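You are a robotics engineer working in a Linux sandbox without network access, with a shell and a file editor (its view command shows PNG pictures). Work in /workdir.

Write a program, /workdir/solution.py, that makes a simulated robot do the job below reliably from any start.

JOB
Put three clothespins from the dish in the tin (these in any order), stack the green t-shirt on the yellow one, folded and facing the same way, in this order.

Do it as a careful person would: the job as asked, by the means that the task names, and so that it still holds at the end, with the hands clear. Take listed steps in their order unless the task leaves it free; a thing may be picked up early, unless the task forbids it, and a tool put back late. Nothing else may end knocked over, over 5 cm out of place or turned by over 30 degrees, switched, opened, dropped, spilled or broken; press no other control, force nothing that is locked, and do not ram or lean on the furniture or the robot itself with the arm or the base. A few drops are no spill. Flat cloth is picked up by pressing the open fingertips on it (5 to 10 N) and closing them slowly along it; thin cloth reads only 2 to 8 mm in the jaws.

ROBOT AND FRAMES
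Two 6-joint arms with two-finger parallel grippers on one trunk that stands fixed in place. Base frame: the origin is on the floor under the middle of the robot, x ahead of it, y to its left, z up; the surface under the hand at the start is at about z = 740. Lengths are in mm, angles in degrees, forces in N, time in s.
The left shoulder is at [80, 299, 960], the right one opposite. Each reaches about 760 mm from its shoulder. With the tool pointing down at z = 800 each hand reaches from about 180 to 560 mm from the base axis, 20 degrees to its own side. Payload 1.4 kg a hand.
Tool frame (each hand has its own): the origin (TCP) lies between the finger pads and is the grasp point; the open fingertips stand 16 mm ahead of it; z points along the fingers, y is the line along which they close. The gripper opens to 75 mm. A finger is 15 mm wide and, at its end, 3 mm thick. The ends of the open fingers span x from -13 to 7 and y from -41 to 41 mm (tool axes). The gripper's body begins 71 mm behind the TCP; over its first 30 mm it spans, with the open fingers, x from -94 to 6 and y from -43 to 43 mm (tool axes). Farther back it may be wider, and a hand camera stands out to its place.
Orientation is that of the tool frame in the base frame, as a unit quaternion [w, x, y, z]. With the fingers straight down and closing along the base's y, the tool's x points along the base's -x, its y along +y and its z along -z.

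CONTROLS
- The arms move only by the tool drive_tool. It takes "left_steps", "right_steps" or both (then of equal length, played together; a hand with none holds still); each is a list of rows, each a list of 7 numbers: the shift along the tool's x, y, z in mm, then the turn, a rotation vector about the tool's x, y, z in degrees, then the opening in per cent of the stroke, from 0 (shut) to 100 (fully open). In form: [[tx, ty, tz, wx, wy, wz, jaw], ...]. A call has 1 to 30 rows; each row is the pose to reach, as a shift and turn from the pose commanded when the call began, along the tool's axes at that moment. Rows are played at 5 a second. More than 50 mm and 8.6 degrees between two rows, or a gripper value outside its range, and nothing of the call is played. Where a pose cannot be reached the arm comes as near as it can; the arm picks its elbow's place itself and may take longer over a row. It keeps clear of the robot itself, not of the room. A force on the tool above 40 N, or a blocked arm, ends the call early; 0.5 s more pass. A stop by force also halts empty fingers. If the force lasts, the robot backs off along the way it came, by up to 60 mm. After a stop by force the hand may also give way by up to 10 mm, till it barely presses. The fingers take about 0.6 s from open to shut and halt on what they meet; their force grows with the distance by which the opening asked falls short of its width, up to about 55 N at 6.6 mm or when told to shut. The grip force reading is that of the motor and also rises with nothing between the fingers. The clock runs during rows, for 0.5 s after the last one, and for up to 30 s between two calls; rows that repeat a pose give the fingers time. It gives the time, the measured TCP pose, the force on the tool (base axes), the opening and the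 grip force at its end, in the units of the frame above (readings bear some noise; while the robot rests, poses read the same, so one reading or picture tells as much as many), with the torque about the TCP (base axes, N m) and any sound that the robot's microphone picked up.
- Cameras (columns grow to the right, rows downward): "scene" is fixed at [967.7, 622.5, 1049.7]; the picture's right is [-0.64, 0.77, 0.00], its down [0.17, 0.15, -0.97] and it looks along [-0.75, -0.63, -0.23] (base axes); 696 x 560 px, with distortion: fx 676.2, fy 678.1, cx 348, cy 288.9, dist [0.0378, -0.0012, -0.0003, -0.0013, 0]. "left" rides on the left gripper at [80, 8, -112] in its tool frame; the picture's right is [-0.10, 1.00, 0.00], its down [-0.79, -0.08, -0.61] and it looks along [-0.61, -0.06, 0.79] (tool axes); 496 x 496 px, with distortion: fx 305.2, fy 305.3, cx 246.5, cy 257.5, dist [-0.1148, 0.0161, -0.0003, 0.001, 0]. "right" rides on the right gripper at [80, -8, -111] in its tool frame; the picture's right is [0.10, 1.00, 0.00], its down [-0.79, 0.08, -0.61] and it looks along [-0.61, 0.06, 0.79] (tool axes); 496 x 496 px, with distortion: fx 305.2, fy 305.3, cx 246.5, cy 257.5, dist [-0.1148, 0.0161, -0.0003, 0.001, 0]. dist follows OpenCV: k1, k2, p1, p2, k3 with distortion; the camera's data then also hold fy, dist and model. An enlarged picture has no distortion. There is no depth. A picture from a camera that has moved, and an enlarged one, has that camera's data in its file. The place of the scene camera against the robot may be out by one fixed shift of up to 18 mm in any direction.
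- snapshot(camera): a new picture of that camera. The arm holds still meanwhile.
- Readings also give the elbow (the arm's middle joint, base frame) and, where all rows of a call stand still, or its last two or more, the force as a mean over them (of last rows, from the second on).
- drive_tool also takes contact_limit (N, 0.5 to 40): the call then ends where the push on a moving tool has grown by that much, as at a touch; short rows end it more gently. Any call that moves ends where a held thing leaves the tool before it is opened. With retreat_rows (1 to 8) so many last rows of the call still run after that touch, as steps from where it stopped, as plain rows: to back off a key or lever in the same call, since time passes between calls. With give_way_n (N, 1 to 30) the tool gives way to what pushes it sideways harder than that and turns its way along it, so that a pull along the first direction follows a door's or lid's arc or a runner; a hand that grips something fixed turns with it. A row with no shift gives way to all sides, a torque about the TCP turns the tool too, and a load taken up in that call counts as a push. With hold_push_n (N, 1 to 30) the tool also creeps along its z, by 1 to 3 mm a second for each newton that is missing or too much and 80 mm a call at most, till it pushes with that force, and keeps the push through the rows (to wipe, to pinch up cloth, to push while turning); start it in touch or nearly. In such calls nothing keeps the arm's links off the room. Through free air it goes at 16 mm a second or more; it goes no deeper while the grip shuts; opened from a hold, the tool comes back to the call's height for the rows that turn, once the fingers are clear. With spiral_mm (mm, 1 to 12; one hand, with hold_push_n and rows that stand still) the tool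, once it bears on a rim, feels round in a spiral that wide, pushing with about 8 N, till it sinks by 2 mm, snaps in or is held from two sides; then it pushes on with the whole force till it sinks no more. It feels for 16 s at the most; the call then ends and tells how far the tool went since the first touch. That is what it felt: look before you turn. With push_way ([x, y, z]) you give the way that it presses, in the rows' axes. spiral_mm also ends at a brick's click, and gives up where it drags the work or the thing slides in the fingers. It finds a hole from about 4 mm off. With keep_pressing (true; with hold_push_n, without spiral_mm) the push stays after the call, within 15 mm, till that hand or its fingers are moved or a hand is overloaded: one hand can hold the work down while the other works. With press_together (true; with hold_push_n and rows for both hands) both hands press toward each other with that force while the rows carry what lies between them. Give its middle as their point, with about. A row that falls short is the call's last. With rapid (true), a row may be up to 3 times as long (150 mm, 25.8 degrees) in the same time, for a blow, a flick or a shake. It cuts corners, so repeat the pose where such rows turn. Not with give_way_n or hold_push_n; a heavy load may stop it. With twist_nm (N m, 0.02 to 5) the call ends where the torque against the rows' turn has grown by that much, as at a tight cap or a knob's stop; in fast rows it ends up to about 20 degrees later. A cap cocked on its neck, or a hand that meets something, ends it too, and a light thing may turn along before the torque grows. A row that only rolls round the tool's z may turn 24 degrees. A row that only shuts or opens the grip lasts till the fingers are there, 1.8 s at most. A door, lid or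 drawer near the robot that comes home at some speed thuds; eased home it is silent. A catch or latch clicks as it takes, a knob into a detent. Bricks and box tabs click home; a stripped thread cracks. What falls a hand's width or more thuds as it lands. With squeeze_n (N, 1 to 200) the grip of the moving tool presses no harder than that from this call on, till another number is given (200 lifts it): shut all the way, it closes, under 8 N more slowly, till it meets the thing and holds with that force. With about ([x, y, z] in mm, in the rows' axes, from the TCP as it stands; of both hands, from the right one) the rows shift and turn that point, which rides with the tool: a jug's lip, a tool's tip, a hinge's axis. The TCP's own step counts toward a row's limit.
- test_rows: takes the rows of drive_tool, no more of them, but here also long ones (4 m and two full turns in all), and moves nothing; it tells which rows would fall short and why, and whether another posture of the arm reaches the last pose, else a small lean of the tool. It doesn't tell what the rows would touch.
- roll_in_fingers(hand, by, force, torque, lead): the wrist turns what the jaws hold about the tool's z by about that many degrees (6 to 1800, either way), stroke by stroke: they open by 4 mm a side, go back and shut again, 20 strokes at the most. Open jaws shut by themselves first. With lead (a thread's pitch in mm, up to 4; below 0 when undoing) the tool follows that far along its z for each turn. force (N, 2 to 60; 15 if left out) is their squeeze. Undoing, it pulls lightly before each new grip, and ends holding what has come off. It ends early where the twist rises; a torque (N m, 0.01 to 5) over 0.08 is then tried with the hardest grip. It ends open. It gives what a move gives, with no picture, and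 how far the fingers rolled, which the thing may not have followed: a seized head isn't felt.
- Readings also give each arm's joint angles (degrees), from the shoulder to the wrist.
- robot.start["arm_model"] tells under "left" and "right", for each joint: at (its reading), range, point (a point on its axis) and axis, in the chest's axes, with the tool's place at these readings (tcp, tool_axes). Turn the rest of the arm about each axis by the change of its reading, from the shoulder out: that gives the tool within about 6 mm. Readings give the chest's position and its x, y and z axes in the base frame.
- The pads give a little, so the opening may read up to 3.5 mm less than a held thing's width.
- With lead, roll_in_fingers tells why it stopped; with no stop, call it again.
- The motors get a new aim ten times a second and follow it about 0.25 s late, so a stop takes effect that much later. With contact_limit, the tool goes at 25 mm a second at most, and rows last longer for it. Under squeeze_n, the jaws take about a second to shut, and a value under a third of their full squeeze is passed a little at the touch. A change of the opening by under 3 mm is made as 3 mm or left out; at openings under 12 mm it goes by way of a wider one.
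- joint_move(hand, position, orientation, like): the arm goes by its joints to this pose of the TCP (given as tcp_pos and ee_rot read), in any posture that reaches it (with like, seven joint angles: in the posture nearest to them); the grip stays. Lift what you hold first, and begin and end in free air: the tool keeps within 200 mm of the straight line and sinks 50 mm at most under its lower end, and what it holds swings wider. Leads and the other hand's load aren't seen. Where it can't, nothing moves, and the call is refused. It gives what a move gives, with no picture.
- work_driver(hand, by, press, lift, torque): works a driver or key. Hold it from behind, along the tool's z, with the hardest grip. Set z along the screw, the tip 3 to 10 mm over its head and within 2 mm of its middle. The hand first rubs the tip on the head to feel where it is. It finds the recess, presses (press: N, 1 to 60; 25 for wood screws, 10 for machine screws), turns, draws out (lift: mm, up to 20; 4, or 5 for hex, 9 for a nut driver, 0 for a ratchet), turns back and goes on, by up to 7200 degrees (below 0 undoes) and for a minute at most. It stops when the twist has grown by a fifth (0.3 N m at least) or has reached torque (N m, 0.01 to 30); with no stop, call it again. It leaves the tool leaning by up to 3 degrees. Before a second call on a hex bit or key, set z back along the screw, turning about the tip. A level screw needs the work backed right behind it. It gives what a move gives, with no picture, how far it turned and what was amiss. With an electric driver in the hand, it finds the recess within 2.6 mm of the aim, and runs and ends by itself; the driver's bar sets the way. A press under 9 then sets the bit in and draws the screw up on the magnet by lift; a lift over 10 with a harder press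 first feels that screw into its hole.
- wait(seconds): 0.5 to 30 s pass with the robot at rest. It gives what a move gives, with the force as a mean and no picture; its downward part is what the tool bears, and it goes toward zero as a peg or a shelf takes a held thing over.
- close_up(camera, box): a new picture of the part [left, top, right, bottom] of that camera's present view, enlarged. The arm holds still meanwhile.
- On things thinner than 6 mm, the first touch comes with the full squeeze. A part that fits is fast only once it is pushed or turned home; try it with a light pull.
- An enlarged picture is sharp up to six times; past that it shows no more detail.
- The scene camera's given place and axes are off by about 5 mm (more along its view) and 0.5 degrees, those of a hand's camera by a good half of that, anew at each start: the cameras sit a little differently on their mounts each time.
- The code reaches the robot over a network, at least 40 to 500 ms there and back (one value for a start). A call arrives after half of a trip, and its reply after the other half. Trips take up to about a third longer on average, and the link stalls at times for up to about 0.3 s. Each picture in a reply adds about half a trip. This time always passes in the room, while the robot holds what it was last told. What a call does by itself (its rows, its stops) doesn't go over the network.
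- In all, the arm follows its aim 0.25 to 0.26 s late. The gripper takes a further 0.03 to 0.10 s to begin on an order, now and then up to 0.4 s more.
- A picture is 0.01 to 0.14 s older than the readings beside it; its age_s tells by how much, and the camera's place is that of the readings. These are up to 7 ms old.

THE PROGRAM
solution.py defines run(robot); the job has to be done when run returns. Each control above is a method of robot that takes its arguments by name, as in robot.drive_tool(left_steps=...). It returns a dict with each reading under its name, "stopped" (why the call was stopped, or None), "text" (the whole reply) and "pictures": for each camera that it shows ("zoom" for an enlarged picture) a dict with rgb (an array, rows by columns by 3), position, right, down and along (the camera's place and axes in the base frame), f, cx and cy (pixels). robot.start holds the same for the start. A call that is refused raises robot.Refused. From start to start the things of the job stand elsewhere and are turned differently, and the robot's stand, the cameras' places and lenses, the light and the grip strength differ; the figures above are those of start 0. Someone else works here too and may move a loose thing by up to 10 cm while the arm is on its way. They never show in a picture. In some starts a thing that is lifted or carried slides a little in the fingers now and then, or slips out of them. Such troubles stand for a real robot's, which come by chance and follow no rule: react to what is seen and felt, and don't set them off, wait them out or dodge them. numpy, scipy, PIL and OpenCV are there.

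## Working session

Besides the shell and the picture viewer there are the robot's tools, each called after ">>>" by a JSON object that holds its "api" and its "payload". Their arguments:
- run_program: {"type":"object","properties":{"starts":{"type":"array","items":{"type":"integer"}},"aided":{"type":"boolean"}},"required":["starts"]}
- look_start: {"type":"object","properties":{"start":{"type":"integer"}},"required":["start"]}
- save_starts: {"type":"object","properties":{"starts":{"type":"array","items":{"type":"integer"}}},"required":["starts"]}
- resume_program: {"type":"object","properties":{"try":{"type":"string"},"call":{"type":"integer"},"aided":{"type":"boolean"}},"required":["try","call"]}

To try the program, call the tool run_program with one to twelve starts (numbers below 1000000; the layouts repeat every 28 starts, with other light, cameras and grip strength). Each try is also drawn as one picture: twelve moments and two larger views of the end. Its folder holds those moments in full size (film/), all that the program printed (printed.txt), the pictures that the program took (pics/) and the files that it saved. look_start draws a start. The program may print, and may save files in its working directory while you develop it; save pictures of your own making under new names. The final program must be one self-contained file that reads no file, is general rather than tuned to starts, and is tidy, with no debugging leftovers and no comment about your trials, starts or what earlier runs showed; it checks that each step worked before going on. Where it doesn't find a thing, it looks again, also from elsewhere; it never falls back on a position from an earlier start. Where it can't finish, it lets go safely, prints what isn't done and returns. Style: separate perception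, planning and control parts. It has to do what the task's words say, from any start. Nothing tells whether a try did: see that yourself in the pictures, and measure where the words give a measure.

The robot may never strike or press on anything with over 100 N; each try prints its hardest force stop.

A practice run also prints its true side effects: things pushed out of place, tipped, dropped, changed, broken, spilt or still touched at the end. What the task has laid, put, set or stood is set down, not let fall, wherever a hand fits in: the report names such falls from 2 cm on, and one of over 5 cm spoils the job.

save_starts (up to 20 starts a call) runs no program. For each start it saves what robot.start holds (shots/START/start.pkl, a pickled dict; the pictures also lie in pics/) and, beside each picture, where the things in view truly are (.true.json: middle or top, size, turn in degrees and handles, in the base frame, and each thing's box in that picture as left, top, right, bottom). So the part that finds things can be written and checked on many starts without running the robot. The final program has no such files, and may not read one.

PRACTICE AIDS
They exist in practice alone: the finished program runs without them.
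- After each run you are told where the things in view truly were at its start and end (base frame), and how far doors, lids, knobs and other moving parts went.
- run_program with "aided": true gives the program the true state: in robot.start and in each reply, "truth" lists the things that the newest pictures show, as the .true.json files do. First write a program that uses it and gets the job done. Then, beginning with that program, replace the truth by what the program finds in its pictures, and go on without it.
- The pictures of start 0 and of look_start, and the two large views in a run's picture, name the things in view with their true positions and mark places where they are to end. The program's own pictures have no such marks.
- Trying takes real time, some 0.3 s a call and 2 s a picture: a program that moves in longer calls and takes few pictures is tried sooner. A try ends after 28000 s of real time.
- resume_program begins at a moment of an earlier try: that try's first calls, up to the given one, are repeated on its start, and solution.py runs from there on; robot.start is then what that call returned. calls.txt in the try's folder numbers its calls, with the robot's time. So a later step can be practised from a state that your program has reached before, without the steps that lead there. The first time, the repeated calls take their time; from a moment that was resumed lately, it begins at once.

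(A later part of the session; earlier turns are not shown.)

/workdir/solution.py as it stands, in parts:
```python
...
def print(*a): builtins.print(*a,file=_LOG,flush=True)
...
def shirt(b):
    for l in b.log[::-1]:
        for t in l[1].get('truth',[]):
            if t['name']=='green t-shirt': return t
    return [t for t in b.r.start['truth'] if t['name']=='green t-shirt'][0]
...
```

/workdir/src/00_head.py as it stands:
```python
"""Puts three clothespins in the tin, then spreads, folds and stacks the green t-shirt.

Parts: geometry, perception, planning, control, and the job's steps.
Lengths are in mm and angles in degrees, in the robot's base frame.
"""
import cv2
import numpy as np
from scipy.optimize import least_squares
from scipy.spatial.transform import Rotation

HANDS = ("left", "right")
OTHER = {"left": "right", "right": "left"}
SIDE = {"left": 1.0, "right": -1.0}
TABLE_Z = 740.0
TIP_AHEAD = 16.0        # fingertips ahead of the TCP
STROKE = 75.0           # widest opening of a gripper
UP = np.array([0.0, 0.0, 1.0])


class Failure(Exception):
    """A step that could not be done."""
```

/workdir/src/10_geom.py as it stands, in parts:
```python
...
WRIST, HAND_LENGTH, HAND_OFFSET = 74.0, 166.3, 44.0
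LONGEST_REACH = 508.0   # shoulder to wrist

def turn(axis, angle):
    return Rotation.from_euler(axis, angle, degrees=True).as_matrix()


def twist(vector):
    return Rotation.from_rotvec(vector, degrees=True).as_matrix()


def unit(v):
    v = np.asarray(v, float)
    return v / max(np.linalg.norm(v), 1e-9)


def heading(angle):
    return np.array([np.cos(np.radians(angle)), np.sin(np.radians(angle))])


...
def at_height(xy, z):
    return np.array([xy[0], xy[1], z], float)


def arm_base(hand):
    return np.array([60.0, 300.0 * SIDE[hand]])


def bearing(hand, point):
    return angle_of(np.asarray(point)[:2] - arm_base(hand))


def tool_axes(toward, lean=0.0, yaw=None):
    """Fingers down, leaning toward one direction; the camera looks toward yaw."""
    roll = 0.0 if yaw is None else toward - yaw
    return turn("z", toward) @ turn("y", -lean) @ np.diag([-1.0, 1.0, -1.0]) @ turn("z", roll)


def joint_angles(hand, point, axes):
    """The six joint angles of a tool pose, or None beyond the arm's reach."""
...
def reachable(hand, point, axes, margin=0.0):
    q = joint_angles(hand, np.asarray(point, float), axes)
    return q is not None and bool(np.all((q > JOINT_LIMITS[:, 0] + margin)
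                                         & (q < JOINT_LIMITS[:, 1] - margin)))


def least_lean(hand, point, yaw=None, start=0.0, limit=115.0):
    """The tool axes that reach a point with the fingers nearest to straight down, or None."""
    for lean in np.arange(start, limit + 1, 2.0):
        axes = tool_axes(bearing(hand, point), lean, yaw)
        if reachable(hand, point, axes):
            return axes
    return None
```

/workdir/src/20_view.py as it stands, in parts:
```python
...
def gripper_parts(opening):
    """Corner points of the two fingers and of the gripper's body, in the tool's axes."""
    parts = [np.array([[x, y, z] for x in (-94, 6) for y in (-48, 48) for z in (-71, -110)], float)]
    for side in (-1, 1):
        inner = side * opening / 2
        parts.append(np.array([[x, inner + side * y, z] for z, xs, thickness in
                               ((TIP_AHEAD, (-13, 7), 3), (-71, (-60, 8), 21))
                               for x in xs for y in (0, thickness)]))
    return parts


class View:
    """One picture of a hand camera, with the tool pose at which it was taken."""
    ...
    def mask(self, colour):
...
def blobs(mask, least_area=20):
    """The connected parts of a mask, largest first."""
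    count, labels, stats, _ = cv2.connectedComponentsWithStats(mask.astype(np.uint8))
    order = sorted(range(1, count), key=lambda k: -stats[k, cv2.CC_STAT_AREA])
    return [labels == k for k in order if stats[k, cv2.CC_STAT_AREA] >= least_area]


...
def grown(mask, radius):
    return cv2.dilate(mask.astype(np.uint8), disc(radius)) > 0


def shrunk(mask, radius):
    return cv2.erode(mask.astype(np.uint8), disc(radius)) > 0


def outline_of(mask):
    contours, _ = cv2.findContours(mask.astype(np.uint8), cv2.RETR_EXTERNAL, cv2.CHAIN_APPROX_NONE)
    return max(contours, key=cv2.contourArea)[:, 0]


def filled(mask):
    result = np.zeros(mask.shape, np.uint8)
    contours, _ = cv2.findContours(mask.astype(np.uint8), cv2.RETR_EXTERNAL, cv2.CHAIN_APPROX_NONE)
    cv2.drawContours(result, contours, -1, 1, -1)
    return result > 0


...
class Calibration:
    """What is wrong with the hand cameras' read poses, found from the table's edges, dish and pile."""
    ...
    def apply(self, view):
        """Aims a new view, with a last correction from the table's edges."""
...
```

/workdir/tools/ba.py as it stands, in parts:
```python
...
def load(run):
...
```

```bash
cd /workdir && python3 - <<'E'
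s=open('src/10_geom.py').read()
s=s.replace('''    return Rotation.from_euler(axis, angle, degrees=True).as_matrix()
''','''    c, s = np.cos(np.radians(angle)), np.sin(np.radians(angle))
    if axis == "y":
        return np.array([[c, 0, s], [0, 1, 0], [-s, 0, c]])
    return np.array([[c, -s, 0], [s, c, 0], [0, 0, 1]])
''')
s=s.replace('''def twist(vector):
    return Rotation.from_rotvec(vector, degrees=True).as_matrix()
''','''def twist(vector):
    return cv2.Rodrigues(np.radians(np.asarray(vector, float)))[0]


def twist_between(axes, other):
    """The rotation vector, in the first axes, that turns them into the other."""
    return Rotation.from_matrix(axes.T @ other).as_rotvec(degrees=True)
''')
i=s.index('def least_lean')
s=s[:i]+'''def within_reach(hand, point, axes):
    """The tool axes, leaned just enough for the arm to reach the point."""
    toward = turn("z", bearing(hand, point))
    for lean in sorted(range(-60, 126, 2), key=abs):
        leaned = toward @ turn("y", -lean) @ toward.T @ axes
        if reachable(hand, point, leaned):
            return leaned
    raise Failure(f"the {hand} arm does not reach {np.round(point)}")


'''
s=s.replace("LONGEST_REACH = 508.0 ","LONGEST_REACH = 506.0 ")
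open('src/10_geom.py','w').write(s)
s=open('src/00_head.py').read()
s=s.replace('import cv2\n','from collections import namedtuple\n\nimport cv2\n')
s=s.replace('''

class Failure''','''
Step = namedtuple("Step", "point axes opening")


class Failure''')
open('src/00_head.py','w').write(s)
s=open('src/20_view.py').read()
s=s.replace("for y in (-48, 48) for z in (-71, -110)","for y in (-52, 52) for z in (-66, -110)")
open('src/20_view.py','w').write(s)
E
cat > src/50_control.py <<'E'
# ----------------------------------------------------------------------------
# Control
# ----------------------------------------------------------------------------

class Arms:
    """Moves the hands along routes of steps and keeps the newest readings."""

    ROW_SHIFT, ROW_TURN, MOST_ROWS, ROWS_A_SECOND = 49.0, 8.4, 30, 5

    def __init__(self, robot):
        self.robot, self.readings = robot, robot.start
        self.aim = {hand: Step(*self.pose(hand), self.opening(hand)) for hand in HANDS}

    def pose(self, hand):
        w, x, y, z = self.readings[hand + "_ee_rot"]
        return np.array(self.readings[hand + "_tcp_pos"], float), Rotation.from_quat([x, y, z, w]).as_matrix()

    def point(self, hand):
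        return self.pose(hand)[0]

    def opening(self, hand):
        return float(self.readings[hand + "_grip_width"])

    def view(self, hand):
        picture = self.robot.snapshot(camera=hand)["pictures"][hand]
        return View(hand, picture, *self.pose(hand), self.readings[hand + "_joint angles"], self.opening(hand))

    def step(self, hand, shift=(0, 0, 0), opening=None):
        """The hand's present aim, shifted or with another opening."""
        aim = self.aim[hand]
        return Step(aim.point + shift, aim.axes, aim.opening if opening is None else opening)

    def move(self, routes, speed=240.0, rest=0, **options):
        """Follows a route of steps with each hand, in time with one another."""
        rows = [{hand: self.aim[hand] for hand in routes}]
        for leg in zip(*routes.values()):
            goals = {hand: self._settled(hand, step) for hand, step in zip(routes, leg)}
            for row in self._between(rows[-1], goals, min(speed / self.ROWS_A_SECOND, self.ROW_SHIFT)):
                row = {hand: self._settled(hand, step) for hand, step in row.items()}
                rows += self._between(rows[-1], row, self.ROW_SHIFT)
        rows = rows[1:] + rows[-1:] * rest
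        for first in range(0, len(rows), self.MOST_ROWS):
            self._play(rows[first:first + self.MOST_ROWS], options)

    @staticmethod
    def _settled(hand, step):
        return step._replace(axes=within_reach(hand, step.point, step.axes))

    def _between(self, starts, goals, stride):
        turns = {hand: twist_between(starts[hand].axes, goals[hand].axes) for hand in goals}
        count = int(np.ceil(max(max(np.linalg.norm(goals[hand].point - starts[hand].point) / stride,
                                    np.linalg.norm(turns[hand]) / self.ROW_TURN, 1.0) for hand in goals) - 1e-6))
        return [{hand: Step(start.point + share * (goals[hand].point - start.point),
                            start.axes @ twist(share * turns[hand]),
                            start.opening + share * (goals[hand].opening - start.opening))
                 for hand, start in starts.items()} for share in np.arange(1, count + 1) / count]

    def _play(self, rows, options):
        steps = {}
        for hand in rows[0]:
            aim = self.aim[hand]
            steps[hand + "_steps"] = [
                [*((row[hand].point - aim.point) @ aim.axes).tolist(), *twist_between(aim.axes, row[hand].axes).tolist(),
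                 float(np.clip(100 * row[hand].opening / STROKE, 0, 100))] for row in rows]
        self.readings = self.robot.drive_tool(**steps, **options)
        trouble = self.readings["stopped"] or next((key for key in self.readings if "out of reach" in key), None)
        for hand, goal in rows[-1].items():
            if trouble:
                shut = self.aim[hand].opening == 0 and self.opening(hand) < 12
                goal = Step(*self.pose(hand), 0.0 if shut else self.opening(hand))
            self.aim[hand] = goal
        if trouble:
            raise Failure(f"a move was stopped: {trouble}")


E
cat > src/30_ground.py <<'E'
# ----------------------------------------------------------------------------
# Perception: the shirt as seen from above
# ----------------------------------------------------------------------------

CELL = 2.0
GRID_ORIGIN = np.array([120.0, -660.0])
GRID = np.moveaxis(np.mgrid[0:410, 0:660], 0, -1) * CELL + GRID_ORIGIN


def grid_points(cells):
    """Places on the table of cells given as (column, row)."""
    return np.asarray(cells)[..., ::-1] * CELL + GRID_ORIGIN


def grid_cells(points):
    return ((np.asarray(points) - GRID_ORIGIN) / CELL)[..., ::-1]


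def grid_values(field, points):
    cells = np.round(grid_cells(points)).astype(int)
    return field[np.clip(cells[..., 1], 0, field.shape[0] - 1), np.clip(cells[..., 0], 0, field.shape[1] - 1)]


def from_above(view, image, z):
    """A picture or mask laid on the grid, as if all that it shows lay at one height."""
    points = np.dstack([GRID, np.full(GRID.shape[:2], z)])
    pixels = view.pixels(points).astype(np.float32)
    pixels[(points - view.position) @ view.frame[:, 2] < 30] = -9
    return cv2.remap(image.astype(np.float32), pixels[..., 0], pixels[..., 1], cv2.INTER_LINEAR)


def shirt_masks(view):
    """The green shirt with its print, and the print alone, in a picture."""
    green = view.mask("green")
    cloth = sum(blobs(grown(shrunk(green, 1), 1), 60), np.zeros(green.shape, int)) > 0
    beside, emblem = grown(cloth, 3), np.zeros(green.shape, bool)
    for blob in blobs(view.mask("red"), 12):
        rim = grown(blob, 2) & ~blob & view.clear
        if beside[rim].mean() > 0.35:
            emblem |= blob
    return filled(shrunk(grown(cloth | emblem, 2), 2)), emblem


class Silhouette:
    """The part of the table that every view shows covered by the shirt."""

    def __init__(self, views, z=TABLE_Z + 5):
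        self.views = views
        covered, bare, emblem = (np.zeros(GRID.shape[:2]) for _ in range(3))
        for view in views:
            cloth, red = shirt_masks(view)
            seen = from_above(view, view.clear, z) > 0.99
            hit = from_above(view, cloth, z) > 0.5
            covered += seen & hit
            bare += seen & ~hit
            emblem += from_above(view, red, z) > 0.5
        self.unseen = covered + bare == 0
        parts = blobs(grown(shrunk(covered > 4 * bare, 1), 1), 1500)
        if not parts:
            raise Failure("the green t-shirt is not to be seen")
        self.mask = filled(shrunk(grown(parts[0], 2), 2))
        self.emblem = self.mask & (emblem > 0.5 * covered)
        self.area = self.mask.sum() * CELL ** 2
        self.middle = GRID[self.mask].mean(0)
        self.outline = grid_points(outline_of(self.mask))
        self.depth = cv2.distanceTransform(self.mask.astype(np.uint8), cv2.DIST_L2, 5) * CELL

    def tip(self, direction):
        """The outline's farthest point in a direction."""
        return self.outline[(self.outline @ direction).argmax()]

    def inside(self, tip, distance=22.0):
        """The place that lies deepest in the cloth at some distance from a tip."""
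        ring = tip + distance * np.array([heading(a) for a in range(0, 360, 5)])
        return ring[grid_values(self.depth, ring).argmax()]


E
cat > exp/dev.py <<'E'


# ---- development harness ----
import pickle, time, builtins, traceback
np.set_printoptions(precision=1, suppress=True, linewidth=200)
_LOG = open('log.txt', 'w')
def log(*a): builtins.print(*a, file=_LOG, flush=True)
class Recorder:
    def __init__(s, robot):
        s.robot, s.start, s.Refused, s.calls, s.last = robot, robot.start, robot.Refused, [], robot.start
        s.truth = {t['name']: t for t in robot.start.get('truth', [])}; s.t0 = time.time(); s.n = 0
    def __getattr__(s, name):
        def call(**kw):
            rep = getattr(s.robot, name)(**kw); s.n += 1
            for t in rep.get('truth', []): s.truth[t['name']] = t
            if 'left_tcp_pos' in rep:
                s.last = rep
                log(f"#{s.n} t={rep['time_s']} real={time.time()-s.t0:.0f} rows={max([len(v) for k, v in kw.items() if k.endswith('_steps')] + [0])}",
                    *[f"{h[0].upper()} {np.array(rep[h+'_tcp_pos'])} w{rep[h+'_grip_width']} F{np.array(rep[h+'_wrist_force'])}" for h in HANDS if h + '_steps' in kw], rep['stopped'] or '')
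            s.calls.append((name, kw, {k: v for k, v in rep.items() if k != 'pictures'},
                            {c: {k: v for k, v in p.items() if k != 'rgb'} for c, p in rep.get('pictures', {}).items()}))
            return rep
        return call
    def dump(s): pickle.dump(s.calls, open('log.pkl', 'wb'))
def ortho(views, z=745):
    acc, wt = 0, 0
    for v in views:
        w = from_above(v, cv2.distanceTransform(v.clear.astype(np.uint8), cv2.DIST_L2, 3).clip(0, 25) / 25, z)
        d = np.linalg.norm(GRID - v.position[:2], axis=-1)
        w = w * np.exp(-d / 25.) + 1e-30 * 0
        acc = acc + from_above(v, v.rgb, z) * w[..., None]; wt = wt + w
    return np.ascontiguousarray((acc / np.maximum(wt, 1e-30)[..., None])[..., ::-1].astype(np.uint8))
def draw(sil, marks=(), truth=None, lines=()):
    im = ortho(sil.views)
    cv2.polylines(im, [grid_cells(sil.outline).astype(np.int32)], True, (255, 255, 255), 1)
    for l in lines: cv2.polylines(im, [grid_cells(l).astype(np.int32)], True, (255, 0, 255), 1)
    for m in marks: cv2.drawMarker(im, tuple(int(c) for c in grid_cells(np.array(m)[:2])), (0, 255, 255), cv2.MARKER_CROSS, 10, 2)
    if truth and 'own_corners' in truth:
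        for p, c in zip(truth['own_corners'] + [truth['neck']], [(255, 0, 0), (255, 200, 0), (0, 0, 255), (255, 0, 255), (0, 0, 0)]):
            cv2.circle(im, tuple(int(c) for c in grid_cells(np.array(p[:2]))), 4, c, 2)
    return im[::-1, ::-1][40:380, 90:570]
_N = [0]
def keep(tag, sil, marks=(), truth=None, lines=()):
    _N[0] += 1
    cv2.imwrite(f'top{_N[0]:02d}_{tag}.jpg', draw(sil, marks, truth, lines))
    pickle.dump(dict(mask=np.packbits(sil.mask), emblem=np.packbits(sil.emblem), unseen=np.packbits(sil.unseen), truth=truth, marks=marks,
                     views=[(v.hand, v.position, v.frame, v.point, v.axes, v.joints, getattr(v, 'n', None)) for v in sil.views]), open(f'top{_N[0]:02d}_{tag}.pkl', 'wb'))
    log('LOOK', _N[0], tag, 'area', round(sil.area), 'middle', sil.middle, 'emblem', sil.emblem.sum() * 4, truth and {k: truth.get(k) for k in ('own_corners', 'neck', 'lies_open', 'top_z')})
_view = Arms.view
def _numbered(self, hand):
    v = _view(self, hand); v.n = self.robot.n; return v
Arms.view = _numbered
def run(robot):
    rec = Recorder(robot)
    try: go(rec)
    except Exception: log(traceback.format_exc()); builtins.print(traceback.format_exc()[-300:])
    finally: rec.dump()
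E
cat > exp/e4.py <<'E'
A = np.array
def air(hand, x, y, z, lean=0.0, yaw=None, opening=STROKE):
    p = A([x, y, z], float)
    return Step(p, tool_axes(bearing(hand, p), lean, yaw), opening)
def pinch_step(hand, spot, opening, z=TABLE_Z):
    for lean in range(0, 52, 3):
        axes = tool_axes(bearing(hand, spot), lean)
        point = at_height(spot, z) - axes @ [0, 0, TIP_AHEAD] + UP * 7 * np.sin(np.radians(lean))
        if reachable(hand, point, axes, 2) and reachable(hand, point + 30 * UP, axes, 2): return Step(point, axes, opening), lean
    return None, 99
class Job:
    def __init__(s, robot):
        s.r = robot; s.arms = Arms(robot); a = s.arms
        views = [a.view(h) for h in HANDS]
        for l, r in (((300, 170, 1060, 12, 0), (300, -170, 1060, 12, 0)), ((360, 330, 980, 0, -25), (340, -330, 1000, 0, 0)),
                     ((400, 200, 930, 0, 35), (380, -200, 950, 5, -45)), ((300, 280, 1000, 20, 5), (300, -60, 1040, 15, 30))):
            a.move({'left': [air('left', *l)], 'right': [air('right', *r)]}, rest=1); views += [a.view(h) for h in HANDS]
        s.cal = Calibration(views); log('cal', s.cal.error, s.cal.table, s.cal.residual)
        T = robot.truth; s.lane = (T['folded yellow t-shirt']['centre'][1] + 105, T['tin']['centre'][1] - 72); s.y0 = np.mean(s.lane); log('lane', s.lane)
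    def level(s, hand, step):
        q = joint_angles(hand, step.point, step.axes)
        shift = twist(step.axes @ turn('z', SIDE[hand] * q[-1]) @ s.cal.error[hand][:3])
        return step._replace(axes=shift.T @ step.axes)
    def look(s):
        views = []
        for x, z, lean in ((290, 1060, 8), (480, 1050, 22)):
            s.arms.move({h: [air(h, x, s.y0 + SIDE[h] * 135, z, lean, 0.0)] for h in HANDS}, rest=1)
            views += [s.cal.apply(s.arms.view(h)) for h in HANDS]
        return Silhouette(views)
    def park(s, h): return air(h, 300, s.y0 + SIDE[h] * 400, 1000, 0)
    def pinch(s, spots, opening=50.0):
        a = s.arms
        goal = {h: s.level(h, pinch_step(h, p, opening)[0]) for h, p in spots.items()}
        idle = {h: [s.park(h)] * 2 for h in HANDS if h not in spots}
        if idle: a.move({h: v[:1] for h, v in idle.items()})
        a.move({h: [g._replace(point=g.point + UP * 150), g._replace(point=g.point + UP * 45)] for h, g in goal.items()})
        a.move({h: [g._replace(point=g.point - UP * 5)] for h, g in goal.items()}, speed=90)
        log('pinch gap', {h: (a.point(h) - a.aim[h].point) for h in goal})
        dz = {h: np.clip(a.point(h)[2] - a.aim[h].point[2] - 5.5, -4, 20) for h in goal}
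        a.move({h: [a.step(h, UP * (dz[h] + 0.3 * (k % 2)), opening * (1 - k / 5)) for k in range(1, 6)] +
                   [a.step(h, UP * (dz[h] + 0.3), 0.0), a.step(h, UP * (dz[h] + 2), 0.0), a.step(h, UP * 40, 0.0)] for h in goal})
        got = {h: a.opening(h) > 1.2 for h in goal}; log('GOT', got, {h: a.opening(h) for h in goal})
        return got
    def release(s):
        a = s.arms; hands = [h for h in HANDS if a.aim[h].opening == 0]
        a.move({h: [a.step(h, UP * .3, 20), a.step(h, UP * 0, 45), a.step(h, UP * 5, 55), a.step(h, UP * 25 - 40 * a.aim[h].axes[:, 2], 55), a.step(h, UP * 170 - 40 * a.aim[h].axes[:, 2], STROKE)] for h in hands})
    def hand_for(s, p): return min(HANDS, key=lambda h: np.linalg.norm(p - arm_base(h)))
    def trail(s, h):
        a = s.arms; g = SIDE[h]
        start, end = A([600, s.y0 + g * 110]), A([330, s.y0 - g * 150])
        p = a.aim[h].point; mid = (p[:2] + A([470, s.y0])) / 2
        def at(xy, z, lean): return air(h, *xy, z, lean, None, 0.0)
        def on(f): return start + f * (end - start)
        a.move({h: [at(mid, 1020, 35), at(A([540, s.y0 + g * 60]), 1280, 80), at(start, 1300, 90), at(on(.25), 1200, 70), at(on(.5), 1080, 45), at(on(.75), 880, 20), at(on(.9), 810, 10), at(on(1), 775, 5)]})
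        s.release()
        return unit(start - end)
    def spread(s, gap0):
        a = s.arms
        def wide(d, x, z, lean): return {h: air(h, x, s.y0 + SIDE[h] * d / 2, z, lean, None, 0.0) for h in HANDS}
        def go(*W, **kw): a.move({h: [w[h] for w in W] for h in HANDS}, **kw)
        d = max(gap0 - 20, 200)
        go(wide(d - 20, 450, 1000, 30), wide(d, 480, 1230, 70))
        while d < 640:
            d += 40; go(wide(d, 480, 1230, 70))
            gap = a.point('left')[1] - a.point('right')[1]; log('gap', d, gap)
            if d - gap > 8: break
        d = gap - 0.25 * (d - gap); e = min(d, s.lane[1] - s.lane[0] - 50)
        go(wide(d, 690, 1200, 80), wide(d, 670, 1130, 70), wide(d, 480, 930, 40), wide((d + e) / 2, 380, 840, 15), wide(e, 320, 778, 5))
        s.release()
    def two(s, p, q):
        p, q = sorted((p, q), key=lambda v: -v[1])
        got = s.pinch({'left': p, 'right': q})
        if all(got.values()): s.spread(np.linalg.norm(p - q))
        else: s.release()
        return all(got.values())
def go(robot):
    j = Job(robot); tr = lambda: robot.truth.get('green t-shirt')
    way = None
    for k in range(2):
        for attempt in range(3):
            sil = j.look()
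            tip = sil.tip(way) if way is not None else sil.outline[np.linalg.norm(sil.outline - sil.middle, axis=1).argmax()]
            spot = sil.inside(tip, 22 + 8 * attempt); keep('trail', sil, [spot], tr()); h = j.hand_for(spot)
            if j.pinch({h: spot})[h]: way = j.trail(h); break
            j.release()
    for attempt in range(3):
        sil = j.look(); p, q = sil.inside(sil.tip(way), 22 + 8 * attempt), sil.inside(sil.tip(-way), 22 + 8 * attempt); keep('diag', sil, [p, q], tr())
        if j.two(p, q): break
    for attempt in range(3):
        sil = j.look(); lobe = sil.tip(A([1., 0])); end = sil.tip(unit([-.6, 1 if lobe[1] < j.y0 else -1]))
        p, q = sil.inside(lobe, 22 + 8 * attempt), sil.inside(end, 22 + 8 * attempt); keep('sleeves', sil, [p, q], tr())
        if j.two(p, q): break
    sil = j.look(); keep('end', sil, [], tr())
E
cat > tools/mk.sh <<'E'
#!/bin/bash
cd /workdir; cat src/[0-9]*.py "$@" > solution.py; python3 -c "import ast;ast.parse(open('solution.py').read())"
E
chmod +x tools/mk.sh; tools/mk.sh exp/dev.py exp/e4.py
cat > tools/fake.py <<'E'
"""kinematic dry run of solution.py's moves: checks reach and row limits"""
import sys,pickle,numpy as np,os
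from scipy.spatial.transform import Rotation as Rot
os.makedirs('/tmp/f',exist_ok=True); src=open('/workdir/solution.py').read(); st=pickle.load(open('/workdir/shots/1/start.pkl','rb')); os.chdir('/tmp/f'); exec(src)
class Fake:
    class Refused(Exception): pass
    def __init__(s):
        s.start=st; s.r=dict(st); s.t=0; s.P={h:(np.array(st[h+'_tcp_pos'],float),Rot.from_quat(np.roll(st[h+'_ee_rot'],-1)).as_matrix()) for h in HANDS}
    def drive_tool(s,**kw):
        r=dict(s.r)
        for h in HANDS:
            rows=kw.get(h+'_steps')
            if rows is None: continue
            assert 1<=len(rows)<=30; p,R=s.P[h]; a,B=np.zeros(3),np.eye(3); q0=None
            for w in rows:
                b,C=np.array(w[:3]),twist(w[3:6]); k=3 if kw.get('rapid') else 1
                assert np.linalg.norm(b-a)<=50*k and np.linalg.norm(twist_between(B,C))<=8.6*k; a,B=b,C
                if not reachable(h,p+R@a,R@B,-1): print('edge',h,p+R@a,joint_angles(h,p+R@a,R@B))
            s.P[h]=(p+R@a,R@B); r[h+'_tcp_pos']=list(p+R@a); r[h+'_ee_rot']=list(np.roll(Rot.from_matrix(R@B).as_quat(),1)); r[h+'_grip_width']=max(4,w[6]*.75); n=len(rows)
        s.t+=n/5+.8; r['time_s']=round(s.t,1); r['stopped']=None; s.r=r; return r
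E
python3 - <<'E'
exec(open('/workdir/tools/fake.py').read())
for y0 in (-130,0,140):
    f=Recorder(Fake()); j=Job.__new__(Job); j.arms=a=Arms(f); j.y0=y0; j.lane=(y0-220,y0+220)
    class C: error={h:np.array([2.,3,1,0,0,0]) for h in HANDS}
    j.cal=C
    for l, r in (((300, 170, 1060, 12, 0), (300, -170, 1060, 12, 0)), ((360, 330, 980, 0, -25), (340, -330, 1000, 0, 0)),((400, 200, 930, 0, 35), (380, -200, 950, 5, -45)), ((300, 280, 1000, 20, 5), (300, -60, 1040, 15, 30))):
        a.move({'left': [air('left', *l)], 'right': [air('right', *r)]}, rest=1)
    def look():
        for x, z, lean in ((290, 1060, 8), (480, 1050, 22)):
            a.move({h: [air(h, x, y0 + SIDE[h] * 135, z, lean, 0.0)] for h in HANDS}, rest=1); print('lean',[round(np.degrees(np.arccos(-a.aim[h].axes[2,2]))) for h in HANDS])
    look()
    for h in HANDS:
        t=time.time(); j.pinch({h:A([560,y0+SIDE[h]*50.])}); j.trail(h); print(time.time()-t); look()
    j.two(A([600.,y0+100]),A([330.,y0-150]))
print(open('log.txt').read()[-4500:])
E
```

```text
lean [14, 10]
lean [32, 22]
0.12193870544433594
lean [14, 10]
lean [32, 22]
0.0934286117553711
lean [14, 10]
lean [32, 22]
lean [10, 10]
lean [22, 22]
0.10615372657775879
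lean [10, 10]
lean [22, 22]
0.10127019882202148
lean [10, 10]
lean [22, 22]
lean [10, 14]
lean [22, 34]
0.10406947135925293
lean [10, 14]
lean [22, 34]
0.12793874740600586
lean [10, 14]
lean [22, 34]
482 627.9673898594822
#34 t=73.4 real=1 rows=1 L [ 480.  334. 1230.] w4 F[0.9 0.2 0.2] R [ 480. -334. 1230.] w4 F[-0.3  0.   0.2] 
gap 667.967389859482 667.9673898594823
#35 t=78.2 real=1 rows=20 L [320. 195. 778.] w4 F[0.9 0.2 0.2] R [ 320. -195.  778.] w4 F[-0.3  0.   0.2] 
#36 t=80.8 real=1 rows=9 L [316.8 196.3 987.8] w75.0 F[0.9 0.2 0.2] R [ 316.8 -196.3  987.8] w75.0 F[-0.3  0.   0.2] 
#1 t=1.8 real=0 rows=5 L [ 300.  170. 1060.] w75.0 F[0.9 0.2 0.2] R [ 300. -170. 1060.] w75.0 F[-0.3  0.   0.2] 
#2 t=3.6 real=0 rows=5 L [360. 330. 980.] w75.0 F[0.9 0.2 0.2] R [ 340. -330. 1000.] w75.0 F[-0.3  0.   0.2] 
#3 t=6.2 real=0 rows=9 L [400. 200. 930.] w75.0 F[0.9 0.2 0.2] R [ 380. -200.  950.] w75.0 F[-0.3  0.   0.2] 
#4 t=9.0 real=0 rows=10 L [ 300.  280. 1000.] w75.0 F[0.9 0.2 0.2] R [ 300.  -60. 1040.] w75.0 F[-0.3  0.   0.2] 
#5 t=10.8 real=0 rows=5 L [ 290.  275. 1060.] w75.0 F[0.9 0.2 0.2] R [ 290.    5. 1060.] w75.0 F[-0.3  0.   0.2] 
#6 t=12.6 real=0 rows=5 L [ 480.  275. 1050.] w75.0 F[0.9 0.2 0.2] R [ 480.    5. 1050.] w75.0 F[-0.3  0.   0.2] 
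#7 t=14.8 real=0 rows=7 R [ 300. -260. 1000.] w75.0 F[-0.3  0.   0.2] 
#8 t=17.0 real=0 rows=7 L [557.6 190.5 801.9] w50.0 F[0.9 0.2 0.2] 
#9 t=18.4 real=0 rows=3 L [557.6 190.5 751.9] w50.0 F[0.9 0.2 0.2] 
pinch gap {'left': array([ 0.,  0., -0.])}
#10 t=20.8 real=0 rows=8 L [557.6 190.5 791.9] w4 F[0.9 0.2 0.2] 
GOT {'left': True} {'left': 4.0}
#11 t=27.4 real=0 rows=29 L [330. -10. 775.] w4 F[0.9 0.2 0.2] 
#12 t=30.0 real=0 rows=9 L [327.7  -7.4 984.8] w75.0 F[0.9 0.2 0.2] 
#13 t=32.4 real=0 rows=8 L [ 290.  275. 1060.] w75.0 F[0.9 0.2 0.2] R [ 290.    5. 1060.] w75.0 F[-0.3  0.   0.2] 
#14 t=34.2 real=0 rows=5 L [ 480.  275. 1050.] w75.0 F[0.9 0.2 0.2] R [ 480.    5. 1050.] w75.0 F[-0.3  0.   0.2] 
#15 t=36.4 real=0 rows=7 L [ 300.  540. 1000.] w75.0 F[0.9 0.2 0.2] 
#16 t=38.8 real=0 rows=8 R [552.6  84.2 802.1] w50.0 F[-0.3  0.   0.2] 
#17 t=40.2 real=0 rows=3 R [552.6  84.2 752.1] w50.0 F[-0.3  0.   0.2] 
pinch gap {'right': array([ 0.,  0., -0.])}
#18 t=42.6 real=0 rows=8 R [552.6  84.2 792.1] w4 F[-0.3  0.   0.2] 
GOT {'right': True} {'right': 4.0}
#19 t=49.4 real=0 rows=30 R [330. 290. 775.] w4 F[-0.3  0.   0.2] 
#20 t=52.0 real=0 rows=9 R [319.1 266.1 975.2] w75.0 F[-0.3  0.   0.2] 
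#21 t=54.8 real=0 rows=10 L [ 290.  275. 1060.] w75.0 F[0.9 0.2 0.2] R [ 290.    5. 1060.] w75.0 F[-0.3  0.   0.2] 
#22 t=56.6 real=0 rows=5 L [ 480.  275. 1050.] w75.0 F[0.9 0.2 0.2] R [ 480.    5. 1050.] w75.0 F[-0.3  0.   0.2] 
#23 t=59.4 real=0 rows=10 L [595.9 240.5 802.3] w50.0 F[0.9 0.2 0.2] R [330. -10. 801.] w50.0 F[-0.3  0.   0.2] 
#24 t=60.8 real=0 rows=3 L [595.9 240.5 752.3] w50.0 F[0.9 0.2 0.2] R [330. -10. 751.] w50.0 F[-0.3  0.   0.2] 
pinch gap {'left': array([-0., -0.,  0.]), 'right': array([0., 0., 0.])}
#25 t=63.2 real=0 rows=8 L [595.9 240.5 792.3] w4 F[0.9 0.2 0.2] R [330. -10. 791.] w4 F[-0.3  0.   0.2] 
GOT {'left': True, 'right': True} {'left': 4.0, 'right': 4.0}
#26 t=66.2 real=1 rows=11 L [ 480.  314. 1230.] w4 F[0.9 0.2 0.2] R [ 480.  -34. 1230.] w4 F[-0.3  0.   0.2] 
#27 t=67.2 real=1 rows=1 L [ 480.  334. 1230.] w4 F[0.9 0.2 0.2] R [ 480.  -54. 1230.] w4 F[-0.3  0.   0.2] 
gap 387.96738985948195 387.9673898594815
#28 t=68.2 real=1 rows=1 L [ 480.  354. 1230.] w4 F[0.9 0.2 0.2] R [ 480.  -74. 1230.] w4 F[-0.3  0.   0.2] 
gap 427.96738985948195 427.9673898594815
#29 t=69.2 real=1 rows=1 L [ 480.  374. 1230.] w4 F[0.9 0.2 0.2] R [ 480.  -94. 1230.] w4 F[-0.3  0.   0.2] 
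gap 467.96738985948195 467.9673898594815
#30 t=70.2 real=1 rows=1 L [ 480.  394. 1230.] w4 F[0.9 0.2 0.2] R [ 480. -114. 1230.] w4 F[-0.3  0.   0.2] 
gap 507.96738985948195 507.9673898594815
#31 t=71.2 real=1 rows=1 L [ 480.  414. 1230.] w4 F[0.9 0.2 0.2] R [ 480. -134. 1230.] w4 F[-0.3  0.   0.2] 
gap 547.967389859482 547.9673898594815
#32 t=72.2 real=1 rows=1 L [ 480.  434. 1230.] w4 F[0.9 0.2 0.2] R [ 480. -154. 1230.] w4 F[-0.3  0.   0.2] 
gap 587.967389859482 587.9673898594815
#33 t=73.2 real=1 rows=1 L [ 480.  454. 1230.] w4 F[0.9 0.2 0.2] R [ 480. -174. 1230.] w4 F[-0.3  0.   0.2] 
gap 627.967389859482 627.9673898594815
#34 t=74.2 real=1 rows=1 L [ 480.  474. 1230.] w4 F[0.9 0.2 0.2] R [ 480. -194. 1230.] w4 F[-0.3  0.   0.2] 
gap 667.967389859482 667.9673898594815
#35 t=79.0 real=1 rows=20 L [320. 335. 778.] w4 F[0.9 0.2 0.2] R [320. -55. 778.] w4 F[-0.3  0.   0.2] 
#36 t=81.6 real=1 rows=9 L [316.5 334.5 987.8] w75.0 F[0.9 0.2 0.2] R [317.5 -57.4 987.8] w75.0 F[-0.3  0.   0.2] 
```

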